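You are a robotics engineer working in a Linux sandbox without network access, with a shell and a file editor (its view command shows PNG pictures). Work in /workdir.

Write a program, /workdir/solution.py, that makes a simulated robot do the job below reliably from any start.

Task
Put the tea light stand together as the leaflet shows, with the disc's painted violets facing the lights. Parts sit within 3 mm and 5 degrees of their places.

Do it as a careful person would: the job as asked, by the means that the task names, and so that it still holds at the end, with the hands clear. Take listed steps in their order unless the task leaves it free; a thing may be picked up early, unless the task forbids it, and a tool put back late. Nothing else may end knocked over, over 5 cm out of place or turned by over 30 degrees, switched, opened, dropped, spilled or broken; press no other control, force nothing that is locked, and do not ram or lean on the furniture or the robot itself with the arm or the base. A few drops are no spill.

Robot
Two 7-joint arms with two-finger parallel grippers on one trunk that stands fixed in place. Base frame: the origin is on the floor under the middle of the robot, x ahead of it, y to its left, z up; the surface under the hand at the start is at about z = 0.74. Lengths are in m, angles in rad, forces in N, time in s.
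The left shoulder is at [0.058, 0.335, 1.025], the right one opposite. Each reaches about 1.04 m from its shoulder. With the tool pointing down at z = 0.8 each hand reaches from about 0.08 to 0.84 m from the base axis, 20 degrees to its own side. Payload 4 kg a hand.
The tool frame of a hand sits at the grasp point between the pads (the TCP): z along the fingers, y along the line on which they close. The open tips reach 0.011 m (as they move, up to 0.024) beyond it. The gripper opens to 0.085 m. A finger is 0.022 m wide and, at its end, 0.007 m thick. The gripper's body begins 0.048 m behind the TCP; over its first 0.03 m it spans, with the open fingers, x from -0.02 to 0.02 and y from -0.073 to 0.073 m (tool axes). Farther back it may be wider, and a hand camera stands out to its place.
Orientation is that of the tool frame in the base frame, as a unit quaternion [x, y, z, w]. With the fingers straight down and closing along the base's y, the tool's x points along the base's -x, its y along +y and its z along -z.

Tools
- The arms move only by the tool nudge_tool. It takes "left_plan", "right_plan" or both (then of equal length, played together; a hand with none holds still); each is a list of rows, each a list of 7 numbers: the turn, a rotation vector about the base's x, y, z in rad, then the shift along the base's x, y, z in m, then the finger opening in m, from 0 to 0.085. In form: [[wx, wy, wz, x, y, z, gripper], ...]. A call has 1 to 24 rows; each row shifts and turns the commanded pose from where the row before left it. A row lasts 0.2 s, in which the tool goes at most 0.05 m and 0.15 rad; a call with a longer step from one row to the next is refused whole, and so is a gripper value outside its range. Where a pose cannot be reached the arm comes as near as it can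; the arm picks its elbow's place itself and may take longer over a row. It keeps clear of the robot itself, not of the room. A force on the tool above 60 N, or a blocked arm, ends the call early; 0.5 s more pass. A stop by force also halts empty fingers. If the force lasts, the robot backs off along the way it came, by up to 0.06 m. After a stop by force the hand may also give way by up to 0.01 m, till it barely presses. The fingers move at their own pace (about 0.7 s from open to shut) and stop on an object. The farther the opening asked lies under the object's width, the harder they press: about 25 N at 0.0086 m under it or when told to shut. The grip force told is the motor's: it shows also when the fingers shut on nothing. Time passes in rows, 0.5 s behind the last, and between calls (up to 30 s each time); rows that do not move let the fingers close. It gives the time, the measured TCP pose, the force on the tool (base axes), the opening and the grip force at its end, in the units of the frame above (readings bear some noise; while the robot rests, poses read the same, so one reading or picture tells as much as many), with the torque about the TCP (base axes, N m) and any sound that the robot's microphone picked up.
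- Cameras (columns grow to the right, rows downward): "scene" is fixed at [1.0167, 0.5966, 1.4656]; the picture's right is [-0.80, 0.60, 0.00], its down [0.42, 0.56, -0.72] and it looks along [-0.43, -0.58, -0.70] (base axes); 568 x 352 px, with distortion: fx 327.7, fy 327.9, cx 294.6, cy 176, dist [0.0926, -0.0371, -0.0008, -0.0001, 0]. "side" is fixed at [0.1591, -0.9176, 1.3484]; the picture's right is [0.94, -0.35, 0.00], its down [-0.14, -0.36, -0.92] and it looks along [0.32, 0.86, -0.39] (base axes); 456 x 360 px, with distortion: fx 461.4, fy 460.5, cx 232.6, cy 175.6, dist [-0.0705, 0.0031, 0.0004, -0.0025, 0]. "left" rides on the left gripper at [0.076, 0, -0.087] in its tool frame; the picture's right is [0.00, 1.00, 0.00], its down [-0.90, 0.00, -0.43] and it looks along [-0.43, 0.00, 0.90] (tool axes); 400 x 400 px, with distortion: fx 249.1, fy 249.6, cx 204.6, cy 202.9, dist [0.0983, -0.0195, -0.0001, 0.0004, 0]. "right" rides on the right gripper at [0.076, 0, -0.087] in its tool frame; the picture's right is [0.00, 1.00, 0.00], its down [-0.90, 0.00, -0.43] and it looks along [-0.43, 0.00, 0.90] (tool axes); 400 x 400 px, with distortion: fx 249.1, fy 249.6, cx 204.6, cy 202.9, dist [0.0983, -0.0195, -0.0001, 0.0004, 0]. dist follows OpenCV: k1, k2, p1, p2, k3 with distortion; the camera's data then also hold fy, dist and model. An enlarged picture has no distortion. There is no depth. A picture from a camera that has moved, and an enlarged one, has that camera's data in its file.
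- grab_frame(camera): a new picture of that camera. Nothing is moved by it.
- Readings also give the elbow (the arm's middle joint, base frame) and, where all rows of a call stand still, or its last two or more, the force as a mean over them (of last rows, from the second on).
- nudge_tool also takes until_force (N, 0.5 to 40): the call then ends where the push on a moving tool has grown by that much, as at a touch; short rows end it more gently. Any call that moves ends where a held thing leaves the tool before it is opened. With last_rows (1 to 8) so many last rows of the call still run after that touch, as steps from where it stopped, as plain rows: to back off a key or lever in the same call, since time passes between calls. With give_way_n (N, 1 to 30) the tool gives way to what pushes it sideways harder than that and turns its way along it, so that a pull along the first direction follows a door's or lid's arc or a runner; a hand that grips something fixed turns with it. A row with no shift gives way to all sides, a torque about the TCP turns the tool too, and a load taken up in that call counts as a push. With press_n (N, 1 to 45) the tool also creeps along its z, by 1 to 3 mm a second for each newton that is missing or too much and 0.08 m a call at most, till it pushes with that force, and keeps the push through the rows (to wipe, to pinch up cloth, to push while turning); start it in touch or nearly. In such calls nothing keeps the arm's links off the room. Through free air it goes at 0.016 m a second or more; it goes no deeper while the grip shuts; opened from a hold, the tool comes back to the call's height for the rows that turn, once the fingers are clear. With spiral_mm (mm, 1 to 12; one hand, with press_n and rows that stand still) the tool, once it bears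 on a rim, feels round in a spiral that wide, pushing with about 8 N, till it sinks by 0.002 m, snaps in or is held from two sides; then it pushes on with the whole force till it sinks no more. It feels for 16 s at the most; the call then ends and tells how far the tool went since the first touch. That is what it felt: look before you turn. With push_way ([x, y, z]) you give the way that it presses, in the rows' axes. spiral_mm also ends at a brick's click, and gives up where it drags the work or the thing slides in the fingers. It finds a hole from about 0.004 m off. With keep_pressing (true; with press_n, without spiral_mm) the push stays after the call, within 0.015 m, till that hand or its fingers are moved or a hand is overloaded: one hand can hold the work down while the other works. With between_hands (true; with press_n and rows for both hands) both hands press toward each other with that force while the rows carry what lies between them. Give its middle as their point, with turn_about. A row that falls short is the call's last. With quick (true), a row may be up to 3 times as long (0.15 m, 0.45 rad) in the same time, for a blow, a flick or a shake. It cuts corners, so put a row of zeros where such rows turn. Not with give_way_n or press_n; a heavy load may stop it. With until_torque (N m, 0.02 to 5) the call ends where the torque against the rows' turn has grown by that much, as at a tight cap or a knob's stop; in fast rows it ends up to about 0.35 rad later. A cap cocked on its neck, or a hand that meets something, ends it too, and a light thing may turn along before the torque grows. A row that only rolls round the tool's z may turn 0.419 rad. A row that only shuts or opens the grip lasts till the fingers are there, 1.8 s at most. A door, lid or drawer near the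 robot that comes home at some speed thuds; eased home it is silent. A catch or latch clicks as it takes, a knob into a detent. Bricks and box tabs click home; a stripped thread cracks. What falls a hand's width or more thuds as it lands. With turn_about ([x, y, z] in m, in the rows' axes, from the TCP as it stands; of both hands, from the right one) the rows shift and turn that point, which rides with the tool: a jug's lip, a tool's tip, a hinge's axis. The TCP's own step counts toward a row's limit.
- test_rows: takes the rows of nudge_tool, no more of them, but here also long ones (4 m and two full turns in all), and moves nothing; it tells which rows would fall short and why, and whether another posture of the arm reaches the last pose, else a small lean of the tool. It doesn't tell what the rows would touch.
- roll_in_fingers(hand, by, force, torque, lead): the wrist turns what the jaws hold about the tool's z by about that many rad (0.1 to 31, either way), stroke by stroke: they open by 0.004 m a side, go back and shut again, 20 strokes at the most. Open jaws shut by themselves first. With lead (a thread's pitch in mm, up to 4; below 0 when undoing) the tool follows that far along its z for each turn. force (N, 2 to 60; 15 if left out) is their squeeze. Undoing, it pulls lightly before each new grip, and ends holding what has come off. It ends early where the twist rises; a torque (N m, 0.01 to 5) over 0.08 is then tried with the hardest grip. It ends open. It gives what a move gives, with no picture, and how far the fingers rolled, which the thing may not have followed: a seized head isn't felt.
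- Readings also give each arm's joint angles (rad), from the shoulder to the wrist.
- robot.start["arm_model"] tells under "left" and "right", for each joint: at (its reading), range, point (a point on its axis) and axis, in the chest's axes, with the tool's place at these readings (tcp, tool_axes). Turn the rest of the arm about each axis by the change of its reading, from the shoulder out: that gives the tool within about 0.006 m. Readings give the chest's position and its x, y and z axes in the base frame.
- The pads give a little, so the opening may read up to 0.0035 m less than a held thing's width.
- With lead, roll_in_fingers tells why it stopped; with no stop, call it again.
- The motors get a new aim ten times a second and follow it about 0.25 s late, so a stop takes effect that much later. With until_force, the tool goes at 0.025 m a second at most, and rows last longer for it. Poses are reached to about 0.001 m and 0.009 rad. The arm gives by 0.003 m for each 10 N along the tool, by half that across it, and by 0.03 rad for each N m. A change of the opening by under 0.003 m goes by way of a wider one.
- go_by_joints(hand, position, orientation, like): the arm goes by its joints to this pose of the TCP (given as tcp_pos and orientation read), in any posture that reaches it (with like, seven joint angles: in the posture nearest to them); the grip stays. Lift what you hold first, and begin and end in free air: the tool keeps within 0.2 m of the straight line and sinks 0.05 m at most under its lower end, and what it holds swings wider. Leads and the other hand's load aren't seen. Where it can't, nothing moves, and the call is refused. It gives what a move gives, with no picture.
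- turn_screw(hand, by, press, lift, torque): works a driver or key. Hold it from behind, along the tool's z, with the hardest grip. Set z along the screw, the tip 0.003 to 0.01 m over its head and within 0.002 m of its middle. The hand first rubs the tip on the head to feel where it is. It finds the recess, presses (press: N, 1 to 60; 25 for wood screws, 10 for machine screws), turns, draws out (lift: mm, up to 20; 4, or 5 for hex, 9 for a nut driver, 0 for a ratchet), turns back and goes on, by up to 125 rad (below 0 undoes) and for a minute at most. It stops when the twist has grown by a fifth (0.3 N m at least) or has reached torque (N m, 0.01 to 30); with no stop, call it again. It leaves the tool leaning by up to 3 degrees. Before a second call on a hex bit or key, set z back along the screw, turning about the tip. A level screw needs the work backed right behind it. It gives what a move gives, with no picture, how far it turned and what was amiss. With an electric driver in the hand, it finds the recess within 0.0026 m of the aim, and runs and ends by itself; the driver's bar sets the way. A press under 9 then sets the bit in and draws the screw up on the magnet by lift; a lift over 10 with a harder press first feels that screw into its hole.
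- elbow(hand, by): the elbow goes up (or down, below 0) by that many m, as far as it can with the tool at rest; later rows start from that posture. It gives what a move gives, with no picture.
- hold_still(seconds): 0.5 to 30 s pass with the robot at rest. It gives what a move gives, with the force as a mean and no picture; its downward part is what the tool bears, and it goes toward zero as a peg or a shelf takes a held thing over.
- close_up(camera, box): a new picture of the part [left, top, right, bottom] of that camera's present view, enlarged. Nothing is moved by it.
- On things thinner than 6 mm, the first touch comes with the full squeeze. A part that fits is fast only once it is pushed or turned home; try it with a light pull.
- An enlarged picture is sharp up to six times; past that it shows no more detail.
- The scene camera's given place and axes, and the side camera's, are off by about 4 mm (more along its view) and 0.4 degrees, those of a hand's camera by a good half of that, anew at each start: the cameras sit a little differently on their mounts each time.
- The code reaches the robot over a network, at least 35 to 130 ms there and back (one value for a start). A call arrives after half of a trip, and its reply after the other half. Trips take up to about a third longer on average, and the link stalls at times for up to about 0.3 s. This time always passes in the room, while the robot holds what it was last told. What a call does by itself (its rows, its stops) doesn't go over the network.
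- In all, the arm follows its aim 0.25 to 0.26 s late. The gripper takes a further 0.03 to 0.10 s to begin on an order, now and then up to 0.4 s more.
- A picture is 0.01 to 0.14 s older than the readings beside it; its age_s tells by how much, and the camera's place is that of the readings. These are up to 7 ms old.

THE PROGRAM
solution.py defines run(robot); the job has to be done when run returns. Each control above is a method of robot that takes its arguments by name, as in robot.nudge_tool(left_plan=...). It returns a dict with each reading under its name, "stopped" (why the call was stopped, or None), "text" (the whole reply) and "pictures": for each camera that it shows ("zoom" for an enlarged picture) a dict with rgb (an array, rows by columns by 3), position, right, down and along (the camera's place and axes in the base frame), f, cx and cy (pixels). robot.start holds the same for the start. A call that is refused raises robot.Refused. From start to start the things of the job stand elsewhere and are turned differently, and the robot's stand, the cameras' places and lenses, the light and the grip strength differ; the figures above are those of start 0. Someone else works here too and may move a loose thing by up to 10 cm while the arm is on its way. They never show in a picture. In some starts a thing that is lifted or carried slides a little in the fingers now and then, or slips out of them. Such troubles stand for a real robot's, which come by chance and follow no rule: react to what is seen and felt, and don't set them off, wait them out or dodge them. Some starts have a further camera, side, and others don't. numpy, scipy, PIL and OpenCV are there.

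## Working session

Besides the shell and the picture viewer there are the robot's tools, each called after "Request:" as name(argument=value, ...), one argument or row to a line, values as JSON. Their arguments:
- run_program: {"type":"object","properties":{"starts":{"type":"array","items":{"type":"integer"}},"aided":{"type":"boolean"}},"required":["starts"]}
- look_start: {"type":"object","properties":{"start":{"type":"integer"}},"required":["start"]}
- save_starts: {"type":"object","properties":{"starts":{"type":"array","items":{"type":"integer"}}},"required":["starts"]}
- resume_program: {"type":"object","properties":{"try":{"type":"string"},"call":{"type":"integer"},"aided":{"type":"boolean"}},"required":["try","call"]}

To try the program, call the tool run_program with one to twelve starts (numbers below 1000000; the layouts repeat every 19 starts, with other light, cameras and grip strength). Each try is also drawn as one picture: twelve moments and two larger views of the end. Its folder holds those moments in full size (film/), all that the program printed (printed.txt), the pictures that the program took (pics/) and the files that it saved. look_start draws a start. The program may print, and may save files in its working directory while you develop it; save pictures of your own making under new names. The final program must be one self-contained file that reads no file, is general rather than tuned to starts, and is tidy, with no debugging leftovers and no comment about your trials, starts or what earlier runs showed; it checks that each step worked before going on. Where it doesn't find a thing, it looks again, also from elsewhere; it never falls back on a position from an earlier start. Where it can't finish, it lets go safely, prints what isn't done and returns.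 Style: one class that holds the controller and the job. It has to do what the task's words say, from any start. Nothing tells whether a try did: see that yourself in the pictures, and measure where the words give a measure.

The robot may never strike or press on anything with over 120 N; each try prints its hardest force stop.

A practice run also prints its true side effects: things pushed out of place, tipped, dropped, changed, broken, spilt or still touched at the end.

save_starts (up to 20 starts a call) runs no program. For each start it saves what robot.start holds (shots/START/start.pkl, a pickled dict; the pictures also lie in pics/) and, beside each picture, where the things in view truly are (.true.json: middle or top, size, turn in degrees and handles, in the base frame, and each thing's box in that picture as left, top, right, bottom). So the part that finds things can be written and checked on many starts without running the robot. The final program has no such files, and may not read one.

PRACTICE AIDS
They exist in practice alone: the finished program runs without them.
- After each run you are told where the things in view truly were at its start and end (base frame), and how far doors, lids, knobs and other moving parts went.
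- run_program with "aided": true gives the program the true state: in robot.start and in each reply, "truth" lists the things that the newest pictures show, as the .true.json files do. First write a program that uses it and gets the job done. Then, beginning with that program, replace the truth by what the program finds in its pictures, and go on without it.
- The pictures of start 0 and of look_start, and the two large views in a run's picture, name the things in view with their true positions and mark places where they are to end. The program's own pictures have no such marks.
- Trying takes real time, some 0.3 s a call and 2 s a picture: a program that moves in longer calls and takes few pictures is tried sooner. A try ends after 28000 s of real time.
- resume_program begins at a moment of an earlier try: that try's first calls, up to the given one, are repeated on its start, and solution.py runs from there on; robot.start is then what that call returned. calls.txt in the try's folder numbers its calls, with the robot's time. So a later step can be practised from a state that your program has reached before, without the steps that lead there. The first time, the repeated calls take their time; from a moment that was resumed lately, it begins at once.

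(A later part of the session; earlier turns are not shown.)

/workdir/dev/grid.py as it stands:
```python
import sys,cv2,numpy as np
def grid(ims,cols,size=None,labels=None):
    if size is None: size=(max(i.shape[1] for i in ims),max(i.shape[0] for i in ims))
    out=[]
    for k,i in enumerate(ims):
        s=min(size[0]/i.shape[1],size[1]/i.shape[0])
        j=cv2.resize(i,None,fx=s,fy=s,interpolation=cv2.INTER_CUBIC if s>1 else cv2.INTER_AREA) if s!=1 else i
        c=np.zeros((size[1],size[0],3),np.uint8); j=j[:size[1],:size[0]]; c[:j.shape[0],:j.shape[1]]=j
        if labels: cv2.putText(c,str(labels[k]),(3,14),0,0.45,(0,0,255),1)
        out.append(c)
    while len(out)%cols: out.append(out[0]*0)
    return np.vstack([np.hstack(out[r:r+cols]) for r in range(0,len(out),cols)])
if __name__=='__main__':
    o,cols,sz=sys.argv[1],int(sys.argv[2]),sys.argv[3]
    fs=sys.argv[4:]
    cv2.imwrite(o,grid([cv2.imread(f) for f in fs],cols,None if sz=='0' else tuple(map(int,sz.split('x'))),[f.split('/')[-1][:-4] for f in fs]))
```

```bash
cd /workdir && sed -n 290,545p src/d_job.py; cat dev/hooks.py; cat dev/lib.py; cat dev/build.sh
```

```text
    def route(self, part, seat):
        """The hand that is to move a part, and where it sets it down; None stands for the seat itself."""
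        blocks = self.blocks(part)
        cost, hand = self.best_hand(part.kind, part.pose, self.stand @ seat.pose, blocks)
        if cost < np.inf:
            return hand, None
        for spot in self.stopovers(part, seat) if part.kind is not DISC else ():
            cost, hand = self.best_hand(part.kind, part.pose, spot, blocks)
            if cost < np.inf:
                return hand, spot
        raise RuntimeError(f"no hand can get at the {part.kind.name}")

    # ------------------------------------------------------------ picking up

    def fetch(self):
        part, seat = self.next_pair()
        hand, stopover = self.route(part, seat)
        self.use(hand)
        if stopover is None and self.stand_seen_by != hand:
            self.measure_stand([self.look_at_stand() for _ in self.visit(self.stand, 0.16)])
        pose = self.examine(part.kind, part.pose)
        if pose is None:
            raise RuntimeError(f"the {part.kind.name} isn't where it was")
        part.pose = pose
        goal = self.stand @ seat.pose if stopover is None else stopover
        cost, grasp = best_grasp(hand, part.kind, pose, goal, self.blocks(part))
        if cost == np.inf:
            return  # the closer look calls for another route
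        self.take_hold(seat, pose, grasp)
        if self.lift(pose[:3, 2] if part.kind is DISC else Z):
            self.load.stopover = stopover
            self.loose = [other for other in self.loose if other is not part]

    def lift(self, up):
        """Lifts the load a little. If it slides far in the fingers, puts it back and lets go instead."""
        grasp, kind, depth = self.tool(), self.load.kind, self.load.in_hand[2, 3]
        self.step_to(shifted(grasp, 0.03 * up), 0.01)
        self.measure_load()
        if self.load.in_hand[2, 3] - depth < (0.006 if kind is LIGHT else 0.012):
            return True
        self.creep([grasp], 0.002, 4)
        self.load = None
        self.grip(kind.opening)
        return False

    def take_hold(self, seat, pose, grasp):
        kind = seat.kind
        back = tip_reach(kind.opening) - part_balls(kind, inverse(grasp) @ pose)[:, 2].min() + 0.025
        self.travel(grasp @ frame(-back * Z), kind.opening)
        self.confirm(kind, pose)
        if self.creep([grasp @ frame(-share * back * Z) for share in (0.7, 0)], 0.005, 4) and self.miss(grasp) > 0.004:
            raise RuntimeError(f"the fingers met something on the way to the {kind.name}")
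        self.confirm(kind, pose)
        self.grip(0.0)
        if not max(kind.width - 0.004, kind.width / 2) < self.reading("width") < kind.width + 0.002:
            self.grip(kind.opening if self.reading("width") > 0.001 else 0.004)
            raise RuntimeError(f"the fingers missed the {kind.name}")
        landed = inverse(self.tool()) @ grasp  # the pads centre the part, so only an error along them remains
        in_hand = frame(landed[:3, 3] * [1, 0, 1], rotation_vector(landed) * Y) @ inverse(grasp) @ pose
        self.load = SimpleNamespace(kind=kind, in_hand=in_hand, origin=pose, seat=seat, stopover=None)

    def confirm(self, kind, pose):
        """Makes sure that a light or chimney is still where the hand is going."""
        if kind is not DISC:
            seen, support = fit_round([self.look(pose[:3, 3], kind.radius + 0.015)], kind, pose,
                                      (0.003, 0.003, 0.002, 0.03, 0.03))
            if support[0] < 0.35 or apart(seen, pose) > 0.005:
                raise RuntimeError(f"the {kind.name} has been moved")

    def measure_load(self):
        """Looks how the load sits in the fingers now."""
        load = self.load
        if load.kind is DISC:
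            view = self.zoom(HELD_DISC_BOX)
            seen = fit_held_disc(view, self.tool(), self.tool() @ load.in_hand)
        else:
            view = self.look((self.tool() @ load.in_hand)[:3, 3] - 0.01 * Z, load.kind.radius + 0.02)
            seen = fit_held_round(view, load.kind, self.tool(), self.tool() @ load.in_hand)
        load.in_hand = inverse(self.tool()) @ seen

    # ------------------------------------------------------------ setting down

    def deliver(self):
        if self.load.stopover is None:
            self.insert(self.load.seat)
        else:
            self.set_down(self.load.stopover)

    def hover(self, goal):
        """Brings the load over a goal, and gives that goal turned about its axis as suits the hand."""
        kind = self.load.kind
        goals = rolls_of(kind, goal)[:1 if kind is DISC else None]
        tools = shifted(goals, 2 * RELEASE_HEIGHT * Z) @ inverse(self.load.in_hand)
        turning = np.abs(arm_shape(self.hand, tools)[1] - arm_shape(self.hand, self.tool())[1])
        cost = awkwardness(self.hand, tools, kind.width + RELEASE_GAP, self.blocks()) + 0.05 * turning
        if cost.min() == np.inf:
            raise RuntimeError(f"the {kind.name} can't be set down as it is held")
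        self.travel(shifted(tools[cost.argmin()], (kind.sunk + HEADROOM) * Z))
        self.measure_load()
        return goals[cost.argmin()]

    def lower(self, goal):
        """Lowers the load until it bears on something, and tells how far above the goal that is."""
        load = self.load
        tool = goal @ inverse(load.in_hand)
        if not self.creep([shifted(tool, (load.kind.sunk + gap) * Z) for gap in (0.02, 0.01, 0.004)], 0.005, 4):
            self.creep([shifted(tool, -0.006 * Z)], 0.0013, 4)
        self.measure_load()
        for _ in range(2):
            if load.kind is DISC and load.in_hand[2, 3] > DEEPEST_SEEN:
                self.grip_deeper()
        return (self.tool() @ load.in_hand - goal)[2, 3]

    def grip_deeper(self):
        """Slides the loosened fingers down the standing disc."""
        self.grip(0.005)
        self.creep([shifted(self.tool(), -0.02 * Z)], 0.002, 4)
        self.grip(0.0)
        self.measure_load()

    def insert(self, seat):
        kind = self.load.kind
        goal = self.hover(self.stand @ seat.pose)
        stand, support = fit_stand([self.look_at_stand()], self.stand, rise=FIXED)
        if support[0] < 0.3:
            raise RuntimeError("the stand isn't where it was")
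        goal = blend(goal, stand @ inverse(self.stand) @ goal, 0.5 if apart(stand, self.stand) < 0.0015 else 1)
        for offset in (0 * Y, Y, -Y, X, -X):
            if self.lower(shifted(goal, 0.0012 * stand[:3, :3] @ offset)) < (0.008 if kind is DISC else 0.0035):
                break
            self.step_to(shifted(self.tool(), 0.02 * Z), 0.01)
            self.measure_load()
        else:
            raise RuntimeError(f"the {kind.name} doesn't go in")
        self.let_go(goal)
        seat.state, seat.hand = "unchecked", self.hand
        if not self.open_seats():
            self.seats[0].state = "unchecked"

    def set_down(self, spot):
        kind = self.load.kind
        goal = self.hover(spot)
        if self.lower(goal) > 0.012:
            raise RuntimeError(f"something is in the way of the {kind.name}")
        self.let_go(goal)
        self.loose.append(SimpleNamespace(kind=kind, pose=goal))

    def let_go(self, goal):
        """Takes the push off the load, opens the fingers and draws them out upward."""
        kind, tool = self.load.kind, shifted(self.tool(), 0.0005 * Z)
        if kind is DISC:
            self.hold_plumb(goal, tool[2, 3])
        else:
            self.step_to(tool, 0.001)
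        self.load = None
        for opening in (0.005, 0.002, kind.opening) if kind is DISC else (kind.width + RELEASE_GAP,):
            self.grip(opening)  # a second, gentle pinch steadies the disc
        self.step_to(shifted(self.tool(), (kind.height + 0.01) * Z), 0.015)

    def hold_plumb(self, goal, height):
        """The slot has play: the disc stays upright only if it is let go plumb and free of the slot's walls."""
        tool = goal @ inverse(self.load.in_hand)
        tool[2, 3] = height
        for attempt in range(12):
            self.step_to(blend(self.tool(), tool, 0.7 if attempt else 1), 0.002)
            error = inverse(goal) @ self.tool() @ self.load.in_hand
            lean, foot = error[1, 2], error[1, 3] - DISC.radius * error[1, 2]
            if max(abs(lean) / 0.002, abs(foot) / 0.0004) < 1 + 0.15 * attempt:
                break

    # ------------------------------------------------------------ checking

    def check(self, seat):
        """Looks whether a part sits in its place."""
        self.use(seat.hand)
        kind = seat.kind
        pose = self.examine(kind, self.stand @ seat.pose, with_stand=True)
        goal, axis = self.stand @ seat.pose, 1 if kind is DISC else 2
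        if (pose is None or pose[:3, axis] @ goal[:3, axis] < np.cos(0.12)
                or apart(pose, goal) > (0.008 if kind is DISC else 0.0029)):
            seat.state = "open"
            self.loose.append(SimpleNamespace(kind=kind, pose=goal if pose is None else pose))
            raise RuntimeError(f"the {kind.name} doesn't sit in its place")
        if kind is DISC and abs(pose[2, 1]) > (0.012 if self.open_seats() else 0.026):
            self.set_upright(seat, pose)
        else:
            seat.state = "done"

    def set_upright(self, seat, pose):
        """Straightens a disc that leans in the slot, since it would go on sagging."""
        goal = self.stand @ seat.pose
        rolled = np.clip((inverse(goal) @ pose)[0, 3], -0.002, 0.002)
        plumb = goal @ frame(rolled * X, rolled / DISC.radius * Y)
        cost, grasp = best_grasp(self.hand, DISC, plumb, goal, self.blocks(seat))
        if cost == np.inf:
            raise RuntimeError("there is no room to straighten the disc")
        self.take_hold(seat, plumb, grasp)
        self.let_go(goal)

    # ------------------------------------------------------------ the whole job

    def put_aside(self):
        """Sets the load down where it can be taken up again."""
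        load = self.load
        spot = load.origin if load.kind is DISC else next(self.stopovers(load, load.seat), load.origin)
        self.room[norm(CELLS - spot[:2, 3]) < 0.08] = 0
        self.set_down(spot)

    def withdraw(self):
        """Parks the hand. A load that found no better place is lowered straight down first."""
        if self.load:
            self.creep([shifted(self.tool(), (self.table - self.tool()[2, 3]) * Z)], 0.003, 4)
            opening, self.load = self.load.kind.opening, None
            self.grip(opening)
        self.travel(PARKING[self.hand])

    def advance(self):
        unchecked = [seat for seat in self.seats if seat.state == "unchecked"]
        if self.survey_due:
            if self.load:
                self.put_aside()
            self.survey()
        elif self.load:
            self.deliver()
        elif unchecked:
            self.check(unchecked[-1])
        else:
            self.fetch()

    def undone(self):
        return [seat.kind.name for seat in self.seats if seat.state != "done"]

    def attempt(self, step):
        try:
            step()
        except (RuntimeError, self.robot.Refused) as setback:
            print(f"Setback: {setback}.")
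            self.setbacks, self.survey_due = self.setbacks + 1, True

    def run(self):
        for _ in range(MOST_STEPS):
            if self.undone() and self.setbacks <= MOST_SETBACKS:
                self.attempt(self.advance)
        if self.load:
            self.attempt(self.put_aside)
        self.attempt(self.withdraw)
        print(f"Not in place: {', '.join(self.undone())}." if self.undone() else "The stand is assembled.")


def run(robot):
    Assembler(robot).run()


# ======== development hooks
import pickle, time, traceback
np.set_printoptions(precision=1, suppress=True, linewidth=250)
_LOG = []; _F = open('trace.txt', 'w'); _JOB = []; _D = [0]
def _fmt(v):
    if isinstance(v, np.ndarray) and v.shape == (4, 4):
        up = v[:3, 2] * (1 if v[2, 2] > -.3 else -1)
        return f"<{1e3 * v[:3, 3]} y{np.degrees(azimuth(v[:3, 0])):.1f} t{np.degrees(tilt_onto(up))[:2]}>"
    if isinstance(v, np.ndarray): return str(np.round(v, 2).tolist()) if v.size < 10 else f'arr{v.shape}'
    if isinstance(v, SimpleNamespace): return getattr(v, 'name', None) or (v.kind.name + _fmt(getattr(v, 'pose', '')) if hasattr(v, 'kind') else 'v')
    if isinstance(v, (list, tuple)): return '(' + ' '.join(map(_fmt, v[:6])) + ')'
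    if isinstance(v, (float, np.floating)): return f'{v:.4f}'
    return '' if isinstance(v, Assembler) else str(v)
def _say(*a):
    print(f"{_JOB[0].readings['clock']:6.1f} #{len(_LOG):3d} {_JOB[0].hand[0]}", '  ' * _D[0], *a, file=_F, flush=True)
def _truth(j):
    ts = [t for t in j.readings.get('truth') or [] if t['name'] in ('tea light', 'glass chimney', 'finished violet disc')]
    if not ts: return ''
    t = min(ts, key=lambda t: norm(t['centre'] - j.tool()[:3, 3])); return f"TRUE {t['name'][-5:]} {t['centre']} t{t['tilt']}"
def _wrap(owner, name, enter=False, state=False):
    f = owner[name] if isinstance(owner, dict) else getattr(owner, name)
    def g(*a, **k):
        if enter: _say(name, *map(_fmt, a)); _D[0] += 1
        t = time.process_time()
        try: r = f(*a, **k)
        except Exception as e:
            if enter: _say('!!', name, repr(e)[:200])
            raise
        finally:
            if enter: _D[0] -= 1
        j = _JOB[0]
        if not enter or state:
            _say(name, *([] if enter else map(_fmt, a)), '->', _fmt(r), *((_fmt(j.tool()), 'w', j.reading('width'), 'F', j.reading('wrist_force'), 'in', _fmt(j.load.in_hand) if j.load else '', _truth(j)) if state else (f'{time.process_time() - t:.1f}s',)))
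        return r
    if isinstance(owner, dict): owner[name] = g
    else: setattr(owner, name, g)
for _n in 'survey fetch deliver check put_aside insert set_down'.split(): _wrap(Assembler, _n, enter=True)
for _n in 'take_hold hover let_go'.split(): _wrap(Assembler, _n, enter=True, state=True)
for _n in 'creep lower measure_load hold_plumb grip'.split(): _wrap(Assembler, _n, state=True)
for _n in 'next_pair route loose_rounds'.split(): _wrap(Assembler, _n)
for _n in 'fit_mount fit_stand fit_stand_and_aim find_disc find_rounds measure_round measure_disc fit_held_round'.split(): _wrap(globals(), _n)
_picture = Assembler.picture
def _logged(self, box):
    import sys
    p = dict(_picture(self, box)); fr = sys._getframe(1)
    while fr.f_code.co_name in ('zoom', 'look', '<listcomp>', 'g'): fr = fr.f_back
    q = {k: v for k, v in p.items() if k != 'rgb'}
    q.update(jpg=cv2.imencode('.png', p['rgb'])[1], tag=fr.f_code.co_name, cam=self.hand, box=box, tool=self.tool(), width=self.reading('width'), mount=self.arm.mount, cast=self.arm.cast, truth=self.readings.get('truth'), stand=self.stand, joints=self.reading('joint angles'), load=self.load and (self.load.kind.name, self.load.in_hand))
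    _LOG.append(q); return p
Assembler.picture = _logged
_travel = Assembler.travel
def _travel2(self, goal, *a):
    try: _travel(self, goal, *a)
    finally:
        st, tw = arm_shape(self.hand, goal)
        _say('travel', _fmt(goal), f'miss {1e3 * self.miss(goal):.1f} strain {st:.2f} twist {tw:.2f}', 'q', np.round(self.reading('joint angles'), 2).tolist())
Assembler.travel = _travel2
_clear_path = clear_path
def clear_path(*a):
    r = _clear_path(*a)
    if _JOB[0].load: _say('carry', (1e3 * r[::10, :3]).astype(int).tolist())
    return r
_play = Assembler.play
def _play2(self, *a, **k):
    try: return _play(self, *a, **k)
    except RuntimeError:
        _say('STOP', self.readings['stopped'], _fmt(self.tool()), self.reading('width'), _truth(self), self.readings['text'][-200:].replace('\n', ' ')); raise
Assembler.play = _play2
MOST_SETBACKS = 4
def run(robot):
    j = Assembler(robot); _JOB[:] = [j]
    try: j.run()
    except Exception: print(traceback.format_exc()[-700:])
    finally:
        for q in _LOG:
            if q['tag'] == 'sweep' and q['box'][1] < 100: q['mount'], q['cast'] = j.arms[q['cam']].mount, j.arms[q['cam']].cast
        pickle.dump(_LOG, open('log.pkl', 'wb'))
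import sys,glob,pickle,os
sys.path.insert(0,'/workdir/dev')
from grid import grid
for f in sorted(glob.glob('/workdir/src/[a-d]_*.py')): exec(compile(open(f).read(),f,'exec'))
np.set_printoptions(precision=2,suppress=True,linewidth=170)
STARTS=[*range(95,114),77777,45,1000,2]
def load(s,run='00[678]'): return pickle.load(open(sorted(glob.glob(f'/workdir/runs/{run}_start{s}/log.pkl'))[-1],'rb'))
def things(L):
    T={}
    for p in L:
        for t in p['truth'] or []: T[(t['name'],round(t['centre'][0]*40),round(t['centre'][1]*40))]=t
    return list(T.values())
def stand_truth(L):
    t=[t for t in things(L) if t['name']=='tea light stand'][0]
    return frame([*t['centre'][:2],.77],np.radians(t['yaw'])*Z)
def draw(p,v,pose,features,col=(0,0,255),im=None,k=2):
    if im is None: im=cv2.resize(p['rgb'][:,:,::-1],None,fx=k,fy=k,interpolation=cv2.INTER_CUBIC)
    for f in features:
        for u in project(v,apply(pose,f.points))[0]: cv2.circle(im,tuple(np.clip(np.round(((u+.5)*k-.5)*16),-1e6,1e6).astype(int).tolist()),20,col,-1,cv2.LINE_AA,4)
    return im
def prep(s):
    L=load(s); mount,cast=pickle.load(open(f'/workdir/dev/cal{s}.pkl','rb'))
    for p in L: p['v']=make_view(p,mount[p['cam']],cast[p['cam']])
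    return L,[p['v'] for p in L if p['tag']=='survey']
def tiltdeg(T): return round(float(np.degrees(np.arccos(min(1,T[2,2])))),1)
def logs(pat):
    for f in sorted(glob.glob(f'/workdir/runs/{pat}/log.pkl')):
        L=pickle.load(open(f,'rb'))
        for p in L:
            if 'jpg' in p: p['rgb']=cv2.imdecode(p['jpg'],1)
        yield f.split('/')[-2],L
def V(p): return make_view(p,p['mount'],p['cast'])
def tr(p,name,near=None):
    ts=[t for t in p['truth'] if t['name']==name]
    if near is not None: ts.sort(key=lambda t:norm(np.subtract(t['centre'],near)))
    return ts[0] if ts else None
def disc_truth(p):
    t=tr(p,'finished violet disc'); return frame(t['centre'],np.radians(t['yaw'])*Z)@frame(turn=np.radians(t['tilt']-90)*X)
def stand_of(p):
    t=tr(p,'tea light stand'); return frame([*t['centre'][:2],.77],np.radians(t['yaw'])*Z)
def out(ims,cols,sz,labels=None): cv2.imwrite('/workdir/dev/a.png',grid(ims,cols,(sz,sz),labels))
#!/bin/sh
# build.sh [extra files...]: dev build with hooks; build.sh final: clean
cd /workdir
if [ "$1" = final ]; then cat src/[a-d]_*.py > solution.py; else cat src/[a-d]_*.py dev/hooks.py "$@" > solution.py; fi
python3 -m py_compile solution.py && wc -l solution.py
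```

```bash
cd /workdir && for s in 209 210 211; do echo == $s; grep -v travel runs/019_start$s/trace.txt | grep -B6 '!!' | cut -c1-260 | head -40; done; ls runs/019_start211 runs/019_start211/film
```

```text
== 209
 284.0 # 80 l    measure_round (v v) chimney <[689.6 220.1 822.6] y-139.6 t[ 0. -0.]> -> <[689.9 220.1 823.5] y-0.0 t[0. 0.]> 0.1s
 284.0 # 80 l  fetch 
 284.0 # 80 l    next_pair  -> (chimney<[ 834.9 -307.5  820.8] y-0.1 t[35.9 -0.1]> chimney<[ 56. -20.  53.] y0.0 t[0. 0.]>) 0.0s
 284.0 # 80 l    route  chimney<[ 834.9 -307.5  820.8] y-0.1 t[35.9 -0.1]> chimney<[ 56. -20.  53.] y0.0 t[0. 0.]> -> (right None) 0.0s
 297.3 # 82 r    fit_stand_and_aim (v v) <[659.7 168.5 769.7] y-139.6 t[ 0. -0.]> 0.0000 -> (<[661.  167.7 770.3] y-139.6 t[ 0. -0.]> <[-0.  0. -0.] y0.0 t[0. 0.]> 0.7072) 0.4s
 307.0 # 84 r    measure_round (v v) chimney <[ 834.9 -307.5  820.8] y-0.1 t[35.9 -0.1]> -> None 0.1s
 307.0 # 84 r    !! fetch RuntimeError("the chimney isn't where it was")
== 210
 126.2 # 40 l    measure_disc (v v) <[462.3  28.4 810.8] y173.7 t[-0. -0.]> -> <[464.6  28.3 810.8] y173.9 t[ 0. -0.]> 0.0s
 126.2 # 40 l  fetch 
 126.2 # 40 l    next_pair  -> (tea light<[668.9 134.3 762. ] y0.0 t[2.2 0.2]> tea light<[-56. -20.  10.] y0.0 t[0. 0.]>) 0.1s
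 126.2 # 40 l    route  tea light<[668.9 134.3 762. ] y0.0 t[2.2 0.2]> tea light<[-56. -20.  10.] y0.0 t[0. 0.]> -> (left None) 0.0s
 134.4 # 42 l    measure_round (v v) tea light <[668.9 134.3 762. ] y0.0 t[2.2 0.2]> -> <[669.4 134.8 761.7] y-0.0 t[0. 0.]> 0.0s
 134.4 # 42 l    take_hold  tea light<[-56. -20.  10.] y0.0 t[0. 0.]> <[669.4 134.8 761.7] y-0.0 t[0. 0.]> <[669.4 134.8 774.4] y-46.5 t[0. 0.]>
 140.1 # 43 l      !! take_hold RuntimeError('the tea light has been moved')
 140.1 # 43 l    !! fetch RuntimeError('the tea light has been moved')
--
 335.3 # 98 l      creep  (<[414.9  97.8 776.3] y-98.2 t[-20.3   3.3]>) 0.0013 4 -> True <[414.8  98.  788.5] y-98.2 t[-20.5   3.3]> w 0.0374 F [-0.7, 0.7, 0.5] in <[2.8 0.1 3.6] y2.8 t[  0.4 -20.6]> TRUE light [0.413, 0.094, 0.775] t3
 335.3 # 99 l      fit_held_round v tea light <[415.3  98.2 788.6] y-98.2 t[-20.5   3.3]> <[414.6  94.4 786.2] y-101.0 t[-0.2  0. ]> -> <[414.6  94.4 786.2] y-101.0 t[0.1 0.5]> 0.0s
 335.3 # 99 l      measure_load  -> None <[415.3  98.2 788.6] y-98.2 t[-20.5   3.3]> w 0.0374 F [-0.7, 0.7, 0.5] in <[2.8 0.1 3.6] y2.8 t[ -0.2 -20.8]> TRUE light [0.413, 0.094, 0.775] t3
 335.3 # 99 l      lower  <[414.2  93.9 779.9] y-101.0 t[-0. -0.]> -> 0.0064 <[415.3  98.2 788.6] y-98.2 t[-20.5   3.3]> w 0.0374 F [-0.7, 0.7, 0.5] in <[2.8 0.1 3.6] y2.8 t[ -0.2 -20.8]> TRUE light [0.413, 0.094, 0.775] t3
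 336.9 #100 l      fit_held_round v tea light <[414.2  98.  808.5] y-98.2 t[-20.5   3.3]> <[413.6  94.2 806.1] y-101.0 t[0.1 0.5]> -> <[413.6  94.2 806. ] y-101.0 t[0.1 0.4]> 0.0s
 336.9 #100 l      measure_load  -> None <[414.2  98.  808.5] y-98.2 t[-20.5   3.3]> w 0.0374 F [-0.7, 0.4, -0.7] in <[2.7 0.  3.7] y2.8 t[ -0.1 -20.8]> TRUE light [0.412, 0.094, 0.795] t3
 336.9 #100 l      !! insert RuntimeError("the tea light doesn't go in")
 336.9 #100 l    !! deliver RuntimeError("the tea light doesn't go in")
== 211
 377.1 #101 r    measure_load  -> None <[400.3 -17.5 817.9] y24.8 t[ 0.2 -0.1]> w 0.0515 F [-0.1, -1.4, 0.4] in <[ -0.4  -0.1 -18.5] y24.9 t[-0.2  0. ]> TRUE imney [0.401, -0.018, 0.803] t0
 377.1 #101 r  deliver 
 377.1 #101 r    insert  chimney<[ 56. -20.  53.] y0.0 t[0. 0.]>
 377.1 #101 r      hover  <[530.7 144.3 824.1] y-50.4 t[-0.  0.]>
 377.1 #101 r        carry [[400, -17, 823], [422, 9, 824], [443, 36, 830], [465, 63, 836], [487, 90, 853], [509, 117, 863], [531, 144, 863]]
 381.0 #101 r        STOP stopped in row 9 (right hand): the held thing left the tool; the commanded pose is now the measured one <[529.6 144.8 863.3] y22.3 t[-0.3  0.3]> 0.0001 TRUE light [0.532, 0.144, 0.769] t0 position: [-0.0, 0.0001, 1.0247] chest axes: [
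 381.0 #101 r        !! hover RuntimeError('the chimney slipped out of the fingers')
 381.0 #101 r      !! insert RuntimeError('the chimney slipped out of the fingers')
 381.0 #101 r    !! deliver RuntimeError('the chimney slipped out of the fingers')
--
 510.2 #139 r    fit_stand_and_aim (v v) <[510.6 200.1 770.5] y-50.4 t[-0. -0.]> 0.0000 -> (<[510.3 200.2 770.7] y-50.4 t[-0. -0.]> <[ 0. -0.  0.] y0.0 t[-0. -0.]> 0.8075) 0.3s
 510.2 #139 r    measure_round (v v) chimney <[459.5 230.5 823.5] y-50.4 t[-0. -0.]> -> <[458.8 230.6 824. ] y-0.0 t[ 0. -0.]> 0.1s
 510.2 #139 r  fetch 
 510.2 #139 r    next_pair  -> (chimney<[ 870.1 -306.8  821.7] y-0.1 t[36.8 -0.1]> chimney<[ 56. -20.  53.] y0.0 t[0. 0.]>) 0.0s
 510.2 #139 r    route  chimney<[ 870.1 -306.8  821.7] y-0.1 t[36.8 -0.1]> chimney<[ 56. -20.  53.] y0.0 t[0. 0.]> -> (right None) 0.0s
 520.9 #141 r    measure_round (v v) chimney <[ 870.1 -306.8  821.7] y-0.1 t[36.8 -0.1]> -> None 0.1s
 520.9 #141 r    !! fetch RuntimeError("the chimney isn't where it was")
--
 575.6 #165 l    loose_rounds  (v v v v v v) chimney arr(410, 630) -> (<[ 873.2 -294.1  822.9] y-0.0 t[34.2 -0.1]>) 1.4s
 575.6 #165 l  fetch 
 575.6 #165 l    next_pair  -> (chimney<[ 873.2 -294.1  822.9] y-0.0 t[34.2 -0.1]> chimney<[ 56. -20.  53.] y0.0 t[0. 0.]>) 0.0s
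 575.6 #165 l    route  chimney<[ 873.2 -294.1  822.9] y-0.0 t[34.2 -0.1]> chimney<[ 56. -20.  53.] y0.0 t[0. 0.]> -> (right None) 0.0s
 592.7 #167 r    fit_stand_and_aim (v v) <[510.3 200.2 770.7] y-50.4 t[-0. -0.]> 0.0000 -> (<[510.5 200.1 770.4] y-50.3 t[-0. -0.]> <[-0.  0. -0.] y0.0 t[0. 0.]> 0.6741) 0.3s
 603.1 #169 r    measure_round (v v) chimney <[ 873.2 -294.1  822.9] y-0.0 t[34.2 -0.1]> -> None 0.1s
 603.1 #169 r    !! fetch RuntimeError("the chimney isn't where it was")
--
 649.3 #193 l    loose_rounds  (v v v v v v) tea light arr(410, 630) -> () 0.0s
 649.3 #193 l    find_rounds (v v v v v v) chimney 0.7404 arr(410, 630) -> ((<[459.9 230.  822.4] y0.0 t[0.1 1. ]> 0.9294) (<[530.3 147.1 798.4] y-0.9 t[25.2 -2.2]> 0.3219)) 1.7s
 649.3 #193 l    find_rounds (v v v v v v) chimney 0.7588 arr(410, 630) -> ((<[459.9 230.  822.4] y0.0 t[0.1 1. ]> 0.9294)) 1.7s
 649.3 #193 l    loose_rounds  (v v v v v v) chimney arr(410, 630) -> (<[530.3 147.1 798.4] y-0.9 t[25.2 -2.2]>) 3.4s
 649.3 #193 l  fetch 
 649.3 #193 l    next_pair  -> (chimney<[530.3 147.1 798.4] y-0.9 t[25.2 -2.2]> chimney<[ 56. -20.  53.] y0.0 t[0. 0.]>) 0.1s
 649.3 #193 l    !! fetch RuntimeError('no hand can get at the chimney')
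 649.3 #193 l  survey 
 708.1 #217 l    loose_rounds  (v v v v v v) tea light arr(410, 630) -> () 0.0s
 708.1 #217 l    find_rounds (v v v v v v) chimney 0.7404 arr(410, 630) -> ((<[459.5 230.  822.5] y0.0 t[0.  0.8]> 1.0000) (<[ 903.  -352.4  823.8] y-2.1 t[ 0.1 41.9]> 0.9444) (<[ 883.4 -312.   815.8] y-0.1 t[36.2 -0.1]> 0.5694)) 1.7s
 708.1 #217 l    loose_rounds  (v v v v v v) chimney arr(410, 630) -> (<[ 903.  -352.4  823.8] y-2.1 t[ 0.1 41.9]>) 1.7s
 708.1 #217 l  fetch 
 708.1 #217 l    next_pair  -> (chimney<[ 903.  -352.4  823.8] y-2.1 t[ 0.1 41.9]> chimney<[ 56. -20.  53.] y0.0 t[0. 0.]>) 0.0s
 708.1 #217 l    !! fetch RuntimeError('no hand can get at the chimney')
runs/019_start211:
calls.txt
film
film.png
log.pkl
pics
printed.txt
solution.py
trace.txt

runs/019_start211/film:
00_0s.png
01_27s.png
02_71s.png
03_94s.png
04_133s.png
05_173s.png
06_232s.png
07_293s.png
08_365s.png
09_456s.png
10_597s.png
11_719s.png
```

```bash
cd /workdir && grep -v travel runs/019_start210/trace.txt | awk '$1>280 && $1<420' | cut -c1-250 | head -70; grep find_rounds runs/019_start209/trace.txt | cut -c1-300
```

```text
 288.1 # 86 l      creep  (<[685.2 219.7 792.8] y2.7 t[  0.8 -18.3]> <[691.7 220.  773.3] y2.7 t[  0.8 -18.3]>) 0.0050 4 -> False <[693.4 221.1 772.8] y2.5 t[  1.2 -18.2]> w 0.0584 F [0.6, 0.8, -0.4] in  TRUE light [0.696, 0.221, 0.751] t0
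 289.9 # 87 l      grip  0.0000 -> None <[693.5 221.8 772.7] y2.5 t[  0.8 -18.4]> w 0.0374 F [-0.7, 0.2, 0.4] in  TRUE light [0.696, 0.223, 0.751] t0
 289.9 # 87 l    take_hold -> None <[693.5 221.8 772.7] y2.5 t[  0.8 -18.4]> w 0.0374 F [-0.7, 0.2, 0.4] in <[ 0.1  0.  11.9] y2.8 t[  0.  -18.4]> TRUE light [0.696, 0.223, 0.751] t0
 291.6 # 88 l    fit_held_round v tea light <[693.1 221.7 803.1] y2.5 t[  0.8 -18.2]> <[697.  221.9 791.8] y-0.1 t[0.  0.1]> -> <[697.1 221.8 792.4] y-0.1 t[-0.1  1.1]> 0.0s
 291.6 # 88 l    measure_load  -> None <[693.1 221.7 803.1] y2.5 t[  0.8 -18.2]> w 0.0374 F [-0.4, -0.3, 0.1] in <[ 0.5  0.  11.4] y2.8 t[ -0.1 -19.4]> TRUE light [0.696, 0.222, 0.781] t0
 291.6 # 88 l  deliver 
 291.6 # 88 l    insert  tea light<[ 56. -20.  10.] y0.0 t[0. 0.]>
 291.6 # 88 l      hover  <[413.   94.  779.9] y173.7 t[-0. -0.]>
 291.6 # 88 l        carry [[693, 221, 835], [646, 201, 835], [599, 180, 840], [553, 159, 840], [506, 139, 840], [460, 118, 840], [413, 98, 840]]
 297.2 # 89 l        fit_held_round v tea light <[413.3  98.3 840. ] y-98.4 t[-19.2   2.8]> <[412.6  94.2 829.5] y-101.0 t[-0.   0.1]> -> <[412.7  94.5 837.8] y-101.0 t[0.8 0.4]> 0.0s
 297.2 # 89 l        measure_load  -> None <[413.3  98.3 840. ] y-98.4 t[-19.2   2.8]> w 0.0374 F [0.7, -0.6, -0.5] in <[2.9 0.  3.3] y2.8 t[ -0.5 -20.2]> TRUE light [0.411, 0.095, 0.827] t2
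 297.2 # 89 l      hover -> <[413.   94.  779.9] y-101.0 t[-0. -0.]> <[413.3  98.3 840. ] y-98.4 t[-19.2   2.8]> w 0.0374 F [0.7, -0.6, -0.5] in <[2.9 0.  3.3] y2.8 t[ -0.5 -20.2]> TRUE light [0.411, 0.095, 0.827] t2
 297.2 # 90 l      fit_stand (v) <[466.4  67.9 769.9] y173.7 t[-0. -0.]> -> (<[466.5  68.1 769.8] y173.6 t[-0. -0.]> [0.84]) 0.2s
 301.7 # 90 l      creep  (<[413.6  97.9 814. ] y-98.5 t[-20.    2.4]> <[413.6  97.9 804. ] y-98.5 t[-20.    2.4]> <[413.6  97.9 798. ] y-98.5 t[-20.    2.4]>) 0.0050 4 -> False <[413.1  98.1 798.6] y-98.7 t[-20.    2.3]> w 0.0374 F [-0.5, 0.0, 0.5] 
 304.5 # 90 l      creep  (<[413.6  97.9 776. ] y-98.5 t[-20.    2.4]>) 0.0013 4 -> True <[412.9  97.9 788.4] y-98.7 t[-20.    2.3]> w 0.0374 F [0.1, -0.1, 1.1] in <[2.9 0.  3.3] y2.8 t[ -0.5 -20.2]> TRUE light [0.411, 0.094, 0.775] t2
 304.5 # 91 l      fit_held_round v tea light <[413.1  97.9 788.7] y-98.6 t[-20.    2.2]> <[412.5  94.1 786.6] y-101.0 t[ 0.  -0.2]> -> <[412.5  94.1 786.3] y-101.0 t[ 0.5 -0.5]> 0.0s
 304.5 # 91 l      measure_load  -> None <[413.1  97.9 788.7] y-98.6 t[-20.    2.2]> w 0.0374 F [0.1, -0.1, 1.1] in <[2.8 0.  3.6] y2.8 t[ -0.4 -20.7]> TRUE light [0.411, 0.094, 0.775] t2
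 304.5 # 91 l      lower  <[413.   94.1 779.9] y-101.0 t[-0. -0.]> -> 0.0064 <[413.1  97.9 788.7] y-98.6 t[-20.    2.2]> w 0.0374 F [0.1, -0.1, 1.1] in <[2.8 0.  3.6] y2.8 t[ -0.4 -20.7]> TRUE light [0.411, 0.094, 0.775] t2
 306.1 # 92 l      fit_held_round v tea light <[412.8  97.1 809.4] y-98.5 t[-19.8   2.6]> <[412.2  93.3 807. ] y-101.0 t[ 0.7 -0.1]> -> <[412.2  93.3 806.9] y-101.0 t[ 0.8 -0.3]> 0.0s
 306.1 # 92 l      measure_load  -> None <[412.8  97.1 809.4] y-98.5 t[-19.8   2.6]> w 0.0374 F [0.8, -0.5, -0.4] in <[2.8 0.  3.7] y2.8 t[ -0.2 -20.8]> TRUE light [0.411, 0.094, 0.796] t2
 309.2 # 92 l      creep  (<[413.5  96.7 814.3] y-98.4 t[-20.6   2.8]> <[413.5  96.7 804.3] y-98.4 t[-20.6   2.8]> <[413.5  96.7 798.3] y-98.4 t[-20.6   2.8]>) 0.0050 4 -> False <[414.7  96.6 797.5] y-98.4 t[-20.7   3. ]> w 0.0374 F [0.1, -0.6, 0.0] 
 312.0 # 92 l      creep  (<[413.5  96.7 776.3] y-98.4 t[-20.6   2.8]>) 0.0013 4 -> True <[413.6  96.9 787.9] y-98.4 t[-20.7   3. ]> w 0.0374 F [-0.8, -0.4, 0.5] in <[2.8 0.  3.7] y2.8 t[ -0.2 -20.8]> TRUE light [0.412, 0.093, 0.775] t3
 312.0 # 93 l      fit_held_round v tea light <[413.7  97.1 788.2] y-98.4 t[-20.7   3. ]> <[413.1  93.3 785.8] y-101.0 t[-0.1  0.1]> -> <[413.   93.3 786. ] y-101.0 t[-0.3  0.3]> 0.0s
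 312.0 # 93 l      measure_load  -> None <[413.7  97.1 788.2] y-98.4 t[-20.7   3. ]> w 0.0374 F [-0.8, -0.4, 0.5] in <[2.9 0.1 3.5] y2.8 t[ -0.3 -20.6]> TRUE light [0.412, 0.093, 0.775] t3
 312.0 # 93 l      lower  <[412.9  92.9 779.9] y-101.0 t[-0. -0.]> -> 0.0061 <[413.7  97.1 788.2] y-98.4 t[-20.7   3. ]> w 0.0374 F [-0.8, -0.4, 0.5] in <[2.9 0.1 3.5] y2.8 t[ -0.3 -20.6]> TRUE light [0.412, 0.093, 0.775] t3
 313.6 # 94 l      fit_held_round v tea light <[413.1  96.3 808.1] y-98.4 t[-20.7   3. ]> <[412.5  92.4 805.9] y-101.0 t[-0.3  0.3]> -> <[412.5  92.5 805.7] y-101.0 t[-0.3  0.2]> 0.0s
 313.6 # 94 l      measure_load  -> None <[413.1  96.3 808.1] y-98.4 t[-20.7   3. ]> w 0.0374 F [-0.1, 0.8, -1.2] in <[2.8 0.  3.6] y2.8 t[ -0.2 -20.6]> TRUE light [0.411, 0.093, 0.795] t3
 317.0 # 94 l      creep  (<[413.7  99.1 814.3] y-98.4 t[-20.4   2.8]> <[413.7  99.1 804.3] y-98.4 t[-20.4   2.8]> <[413.7  99.1 798.3] y-98.4 t[-20.4   2.8]>) 0.0050 4 -> False <[413.2 100.4 798.9] y-98.5 t[-20.3   2.9]> w 0.0374 F [-0.4, -0.6, -0.1
 319.8 # 94 l      creep  (<[413.7  99.1 776.3] y-98.4 t[-20.4   2.8]>) 0.0013 4 -> True <[413.3  98.7 788.4] y-98.5 t[-20.3   2.9]> w 0.0374 F [-0.3, 0.9, -0.3] in <[2.8 0.  3.6] y2.8 t[ -0.2 -20.6]> TRUE light [0.412, 0.095, 0.775] t2
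 319.8 # 95 l      fit_held_round v tea light <[413.6  98.8 788.4] y-98.4 t[-20.2   2.7]> <[413.   95.  785.9] y-101.0 t[ 0.2 -0. ]> -> <[413.   95.  785.8] y-101.0 t[ 0.6 -0.2]> 0.0s
 319.8 # 95 l      measure_load  -> None <[413.6  98.8 788.4] y-98.4 t[-20.2   2.7]> w 0.0374 F [-0.3, 0.9, -0.3] in <[2.7 0.  3.7] y2.9 t[ -0.1 -21. ]> TRUE light [0.412, 0.095, 0.775] t2
 319.8 # 95 l      lower  <[413.2  95.3 779.9] y-101.0 t[-0. -0.]> -> 0.0059 <[413.6  98.8 788.4] y-98.4 t[-20.2   2.7]> w 0.0374 F [-0.3, 0.9, -0.3] in <[2.7 0.  3.7] y2.9 t[ -0.1 -21. ]> TRUE light [0.412, 0.095, 0.775] t2
 321.4 # 96 l      fit_held_round v tea light <[413.9  98.  808.8] y-98.4 t[-20.2   2.7]> <[413.3  94.2 806.2] y-101.0 t[ 0.6 -0.2]> -> <[413.3  94.2 806.5] y-101.0 t[-0.  -0.1]> 0.0s
 321.4 # 96 l      measure_load  -> None <[413.9  98.  808.8] y-98.4 t[-20.2   2.7]> w 0.0374 F [0.3, 0.4, 0.0] in <[2.8 0.  3.5] y2.8 t[ -0.1 -20.4]> TRUE light [0.412, 0.094, 0.796] t2
 324.7 # 96 l      creep  (<[412.4  98.1 814.2] y-98.4 t[-20.2   2.8]> <[412.4  98.1 804.2] y-98.4 t[-20.2   2.8]> <[412.4  98.1 798.2] y-98.4 t[-20.2   2.8]>) 0.0050 4 -> False <[412.   98.6 798.3] y-98.4 t[-20.3   2.8]> w 0.0374 F [-0.1, -0.4, -0.4
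 327.6 # 96 l      creep  (<[412.4  98.1 776.2] y-98.4 t[-20.2   2.8]>) 0.0013 4 -> True <[412.5  98.3 788.4] y-98.4 t[-20.3   2.8]> w 0.0374 F [0.0, 0.4, 0.4] in <[2.8 0.  3.5] y2.8 t[ -0.1 -20.4]> TRUE light [0.411, 0.095, 0.775] t2
 327.6 # 97 l      fit_held_round v tea light <[412.6  98.4 788.5] y-98.4 t[-20.3   2.7]> <[412.1  94.5 786.1] y-101.0 t[-0.  -0.1]> -> <[412.1  94.6 785.9] y-101.0 t[ 0.5 -0.3]> 0.0s
 327.6 # 97 l      measure_load  -> None <[412.6  98.4 788.5] y-98.4 t[-20.3   2.7]> w 0.0374 F [0.0, 0.4, 0.4] in <[2.7 0.  3.7] y2.9 t[  0. -21.]> TRUE light [0.411, 0.095, 0.775] t2
 327.6 # 97 l      lower  <[411.8  94.2 779.9] y-101.0 t[-0. -0.]> -> 0.0060 <[412.6  98.4 788.5] y-98.4 t[-20.3   2.7]> w 0.0374 F [0.0, 0.4, 0.4] in <[2.7 0.  3.7] y2.9 t[  0. -21.]> TRUE light [0.411, 0.095, 0.775] t2
 329.2 # 98 l      fit_held_round v tea light <[412.7  99.4 808.7] y-98.4 t[-20.3   2.7]> <[412.2  95.6 806.1] y-101.0 t[ 0.5 -0.3]> -> <[412.1  95.6 806.2] y-101.0 t[ 0.1 -0.7]> 0.0s
 329.2 # 98 l      measure_load  -> None <[412.7  99.4 808.7] y-98.4 t[-20.3   2.7]> w 0.0374 F [0.0, -0.1, 1.2] in <[2.8 0.1 3.6] y2.8 t[  0.4 -20.6]> TRUE light [0.411, 0.096, 0.795] t2
 332.6 # 98 l      creep  (<[414.9  97.8 814.3] y-98.2 t[-20.3   3.3]> <[414.9  97.8 804.3] y-98.2 t[-20.3   3.3]> <[414.9  97.8 798.3] y-98.2 t[-20.3   3.3]>) 0.0050 4 -> False <[413.8  95.8 798. ] y-98.2 t[-20.5   3.3]> w 0.0374 F [-0.4, 0.3, -0.3]
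 335.3 # 98 l      creep  (<[414.9  97.8 776.3] y-98.2 t[-20.3   3.3]>) 0.0013 4 -> True <[414.8  98.  788.5] y-98.2 t[-20.5   3.3]> w 0.0374 F [-0.7, 0.7, 0.5] in <[2.8 0.1 3.6] y2.8 t[  0.4 -20.6]> TRUE light [0.413, 0.094, 0.775] t3
 335.3 # 99 l      fit_held_round v tea light <[415.3  98.2 788.6] y-98.2 t[-20.5   3.3]> <[414.6  94.4 786.2] y-101.0 t[-0.2  0. ]> -> <[414.6  94.4 786.2] y-101.0 t[0.1 0.5]> 0.0s
 335.3 # 99 l      measure_load  -> None <[415.3  98.2 788.6] y-98.2 t[-20.5   3.3]> w 0.0374 F [-0.7, 0.7, 0.5] in <[2.8 0.1 3.6] y2.8 t[ -0.2 -20.8]> TRUE light [0.413, 0.094, 0.775] t3
 335.3 # 99 l      lower  <[414.2  93.9 779.9] y-101.0 t[-0. -0.]> -> 0.0064 <[415.3  98.2 788.6] y-98.2 t[-20.5   3.3]> w 0.0374 F [-0.7, 0.7, 0.5] in <[2.8 0.1 3.6] y2.8 t[ -0.2 -20.8]> TRUE light [0.413, 0.094, 0.775] t3
 336.9 #100 l      fit_held_round v tea light <[414.2  98.  808.5] y-98.2 t[-20.5   3.3]> <[413.6  94.2 806.1] y-101.0 t[0.1 0.5]> -> <[413.6  94.2 806. ] y-101.0 t[0.1 0.4]> 0.0s
 336.9 #100 l      measure_load  -> None <[414.2  98.  808.5] y-98.2 t[-20.5   3.3]> w 0.0374 F [-0.7, 0.4, -0.7] in <[2.7 0.  3.7] y2.8 t[ -0.1 -20.8]> TRUE light [0.412, 0.094, 0.795] t3
 336.9 #100 l      !! insert RuntimeError("the tea light doesn't go in")
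 336.9 #100 l    !! deliver RuntimeError("the tea light doesn't go in")
 336.9 #100 l  put_aside 
 336.9 #100 l    set_down  <[420.  218.  761.9] y0.0 t[0. 0.]>
 336.9 #100 l      hover  <[420.  218.  761.9] y0.0 t[0. 0.]>
 336.9 #100 l        carry [[414, 97, 830], [415, 118, 830], [416, 139, 830], [417, 159, 830], [417, 180, 814], [418, 201, 814], [419, 221, 814]]
 340.4 #101 l        fit_held_round v tea light <[420.8 222.4 812.7] y-87.3 t[-20.5  -0.9]> <[421.  218.5 810.2] y-90.0 t[0.3 0.2]> -> <[420.9 220.4 814.6] y-90.0 t[0.1 0.4]> 0.0s
 340.4 #101 l        measure_load  -> None <[420.8 222.4 812.7] y-87.3 t[-20.5  -0.9]> w 0.037 F [0.4, 0.0, 0.1] in <[ 2.5  0.1 -1.1] y2.8 t[ -0.4 -20.7]> TRUE light [0.42, 0.22, 0.804] t2
 340.4 #101 l      hover -> <[420.  218.  761.9] y-90.0 t[0. 0.]> <[420.8 222.4 812.7] y-87.3 t[-20.5  -0.9]> w 0.037 F [0.4, 0.0, 0.1] in <[ 2.5  0.1 -1.1] y2.8 t[ -0.4 -20.7]> TRUE light [0.42, 0.22, 0.804] t2
 344.5 #101 l      creep  (<[420.  220.  791.9] y-87.5 t[-20.6  -1.3]> <[420.  220.  781.9] y-87.5 t[-20.6  -1.3]> <[420.  220.  775.9] y-87.5 t[-20.6  -1.3]>) 0.0050 4 -> False <[420.4 220.2 777.4] y-87.5 t[-20.7  -1.4]> w 0.037 F [-0.4, 0.3, -1.1] 
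 347.5 #101 l      creep  (<[420.  220.  753.9] y-87.5 t[-20.6  -1.3]>) 0.0013 4 -> True <[420.6 220.5 765.3] y-87.5 t[-20.7  -1.4]> w 0.037 F [0.6, 0.4, 0.8] in <[ 2.5  0.1 -1.1] y2.8 t[ -0.4 -20.7]> TRUE light [0.42, 0.219, 0.756] t2
 347.5 #102 l      fit_held_round v tea light <[421.3 220.4 765.5] y-87.4 t[-20.7  -1.4]> <[421.4 218.4 767.5] y-89.9 t[-0.1 -0.1]> -> <[421.3 218.4 767.6] y-89.9 t[ 0.  -0.2]> 0.0s
 347.5 #102 l      measure_load  -> None <[421.3 220.4 765.5] y-87.4 t[-20.7  -1.4]> w 0.037 F [0.6, 0.4, 0.8] in <[ 2.6  0.1 -1.2] y2.8 t[ -0.2 -20.8]> TRUE light [0.42, 0.219, 0.756] t2
 347.5 #102 l      lower  <[420.  218.  761.9] y-90.0 t[0. 0.]> -> 0.0057 <[421.3 220.4 765.5] y-87.4 t[-20.7  -1.4]> w 0.037 F [0.6, 0.4, 0.8] in <[ 2.6  0.1 -1.2] y2.8 t[ -0.2 -20.8]> TRUE light [0.42, 0.219, 0.756] t2
 347.5 #102 l      let_go  <[420.  218.  761.9] y-90.0 t[0. 0.]>
 350.0 #102 l        grip  0.0500 -> None <[421.  219.4 766.7] y-87.3 t[-20.7  -1.4]> w 0.0502 F [-1.0, -0.1, 1.0] in  TRUE light [0.419, 0.215, 0.751] t0
 351.4 #102 l      let_go -> None <[421.2 219.3 797.8] y-87.3 t[-20.7  -1.4]> w 0.0502 F [-0.1, 0.0, 0.9] in  TRUE light [0.419, 0.215, 0.751] t0
 351.4 #102 l  survey 
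 398.8 #126 l    find_rounds (v v v v v v) tea light 0.7399 arr(410, 630) -> ((<[420.6 214.2 761.3] y-0.0 t[-0.7  5. ]> 0.8621) (<[524.4  81.9 779.3] y-0.1 t[-0.3  1.5]> 0.8319)) 2.2s
 398.8 #126 l    loose_rounds  (v v v v v v) tea light arr(410, 630) -> (<[420.6 214.2 761.3] y-0.0 t[-0.7  5. ]>) 2.2s
 398.8 #126 l    find_rounds (v v v v v v) chimney 0.7399 arr(410, 630) -> ((<[414.1 -84.6 805.7] y0.0 t[0.5 0.4]> 0.7457) (<[ 587.8 -310.8  806.1] y0.1 t[1.8 4.3]> 0.6771) (<[432.9  98.5 802.3] y-0.9 t[  6. -13.]> 0.3576) (<[417.9  71.5 813.5] y-0.7
 398.8 #126 l    loose_rounds  (v v v v v v) chimney arr(410, 630) -> (<[414.1 -84.6 805.7] y0.0 t[0.5 0.4]> <[ 587.8 -310.8  806.1] y0.1 t[1.8 4.3]>) 1.8s
  50.5 # 28 l    find_rounds (v v v v v v) tea light 0.7400 arr(410, 630) -> ((<[ 650.  -158.3  768. ] y-0.1 t[17.7 -0.3]> 0.9347) (<[481.2 -57.1 761.8] y0.0 t[1.5 0.8]> 0.8715)) 2.1s
  50.5 # 28 l    find_rounds (v v v v v v) chimney 0.7400 arr(410, 630) -> ((<[574.3 -31.2 806.8] y-0.0 t[ 0.1 -0.4]> 0.7629) (<[ 834.9 -307.5  820.8] y-0.1 t[35.9 -0.1]> 0.7500) (<[ 855.5 -307.2  821. ] y-0.1 t[35.9 -0.1]> 0.7500) (<[748.6 -57.1 816.1] y-0.0 t[ 0.1 -0.3]> 0.7361) (<[585.4 151.9 809
 351.5 #108 l    find_rounds (v v v v v v) chimney 0.7403 arr(410, 630) -> ((<[691.1 219.2 823.9] y-0.0 t[ 0.2 -0.7]> 0.7868) (<[748.9 -57.  815.4] y-0.0 t[ 0.  -0.3]> 0.7760) (<[583.2 131.1 809.7] y3.7 t[-14.9 -18.9]> 0.4885) (<[591.2 146.9 798.9] y-2.3 t[23.7 -6.7]> 0.3552)) 1.8s
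```

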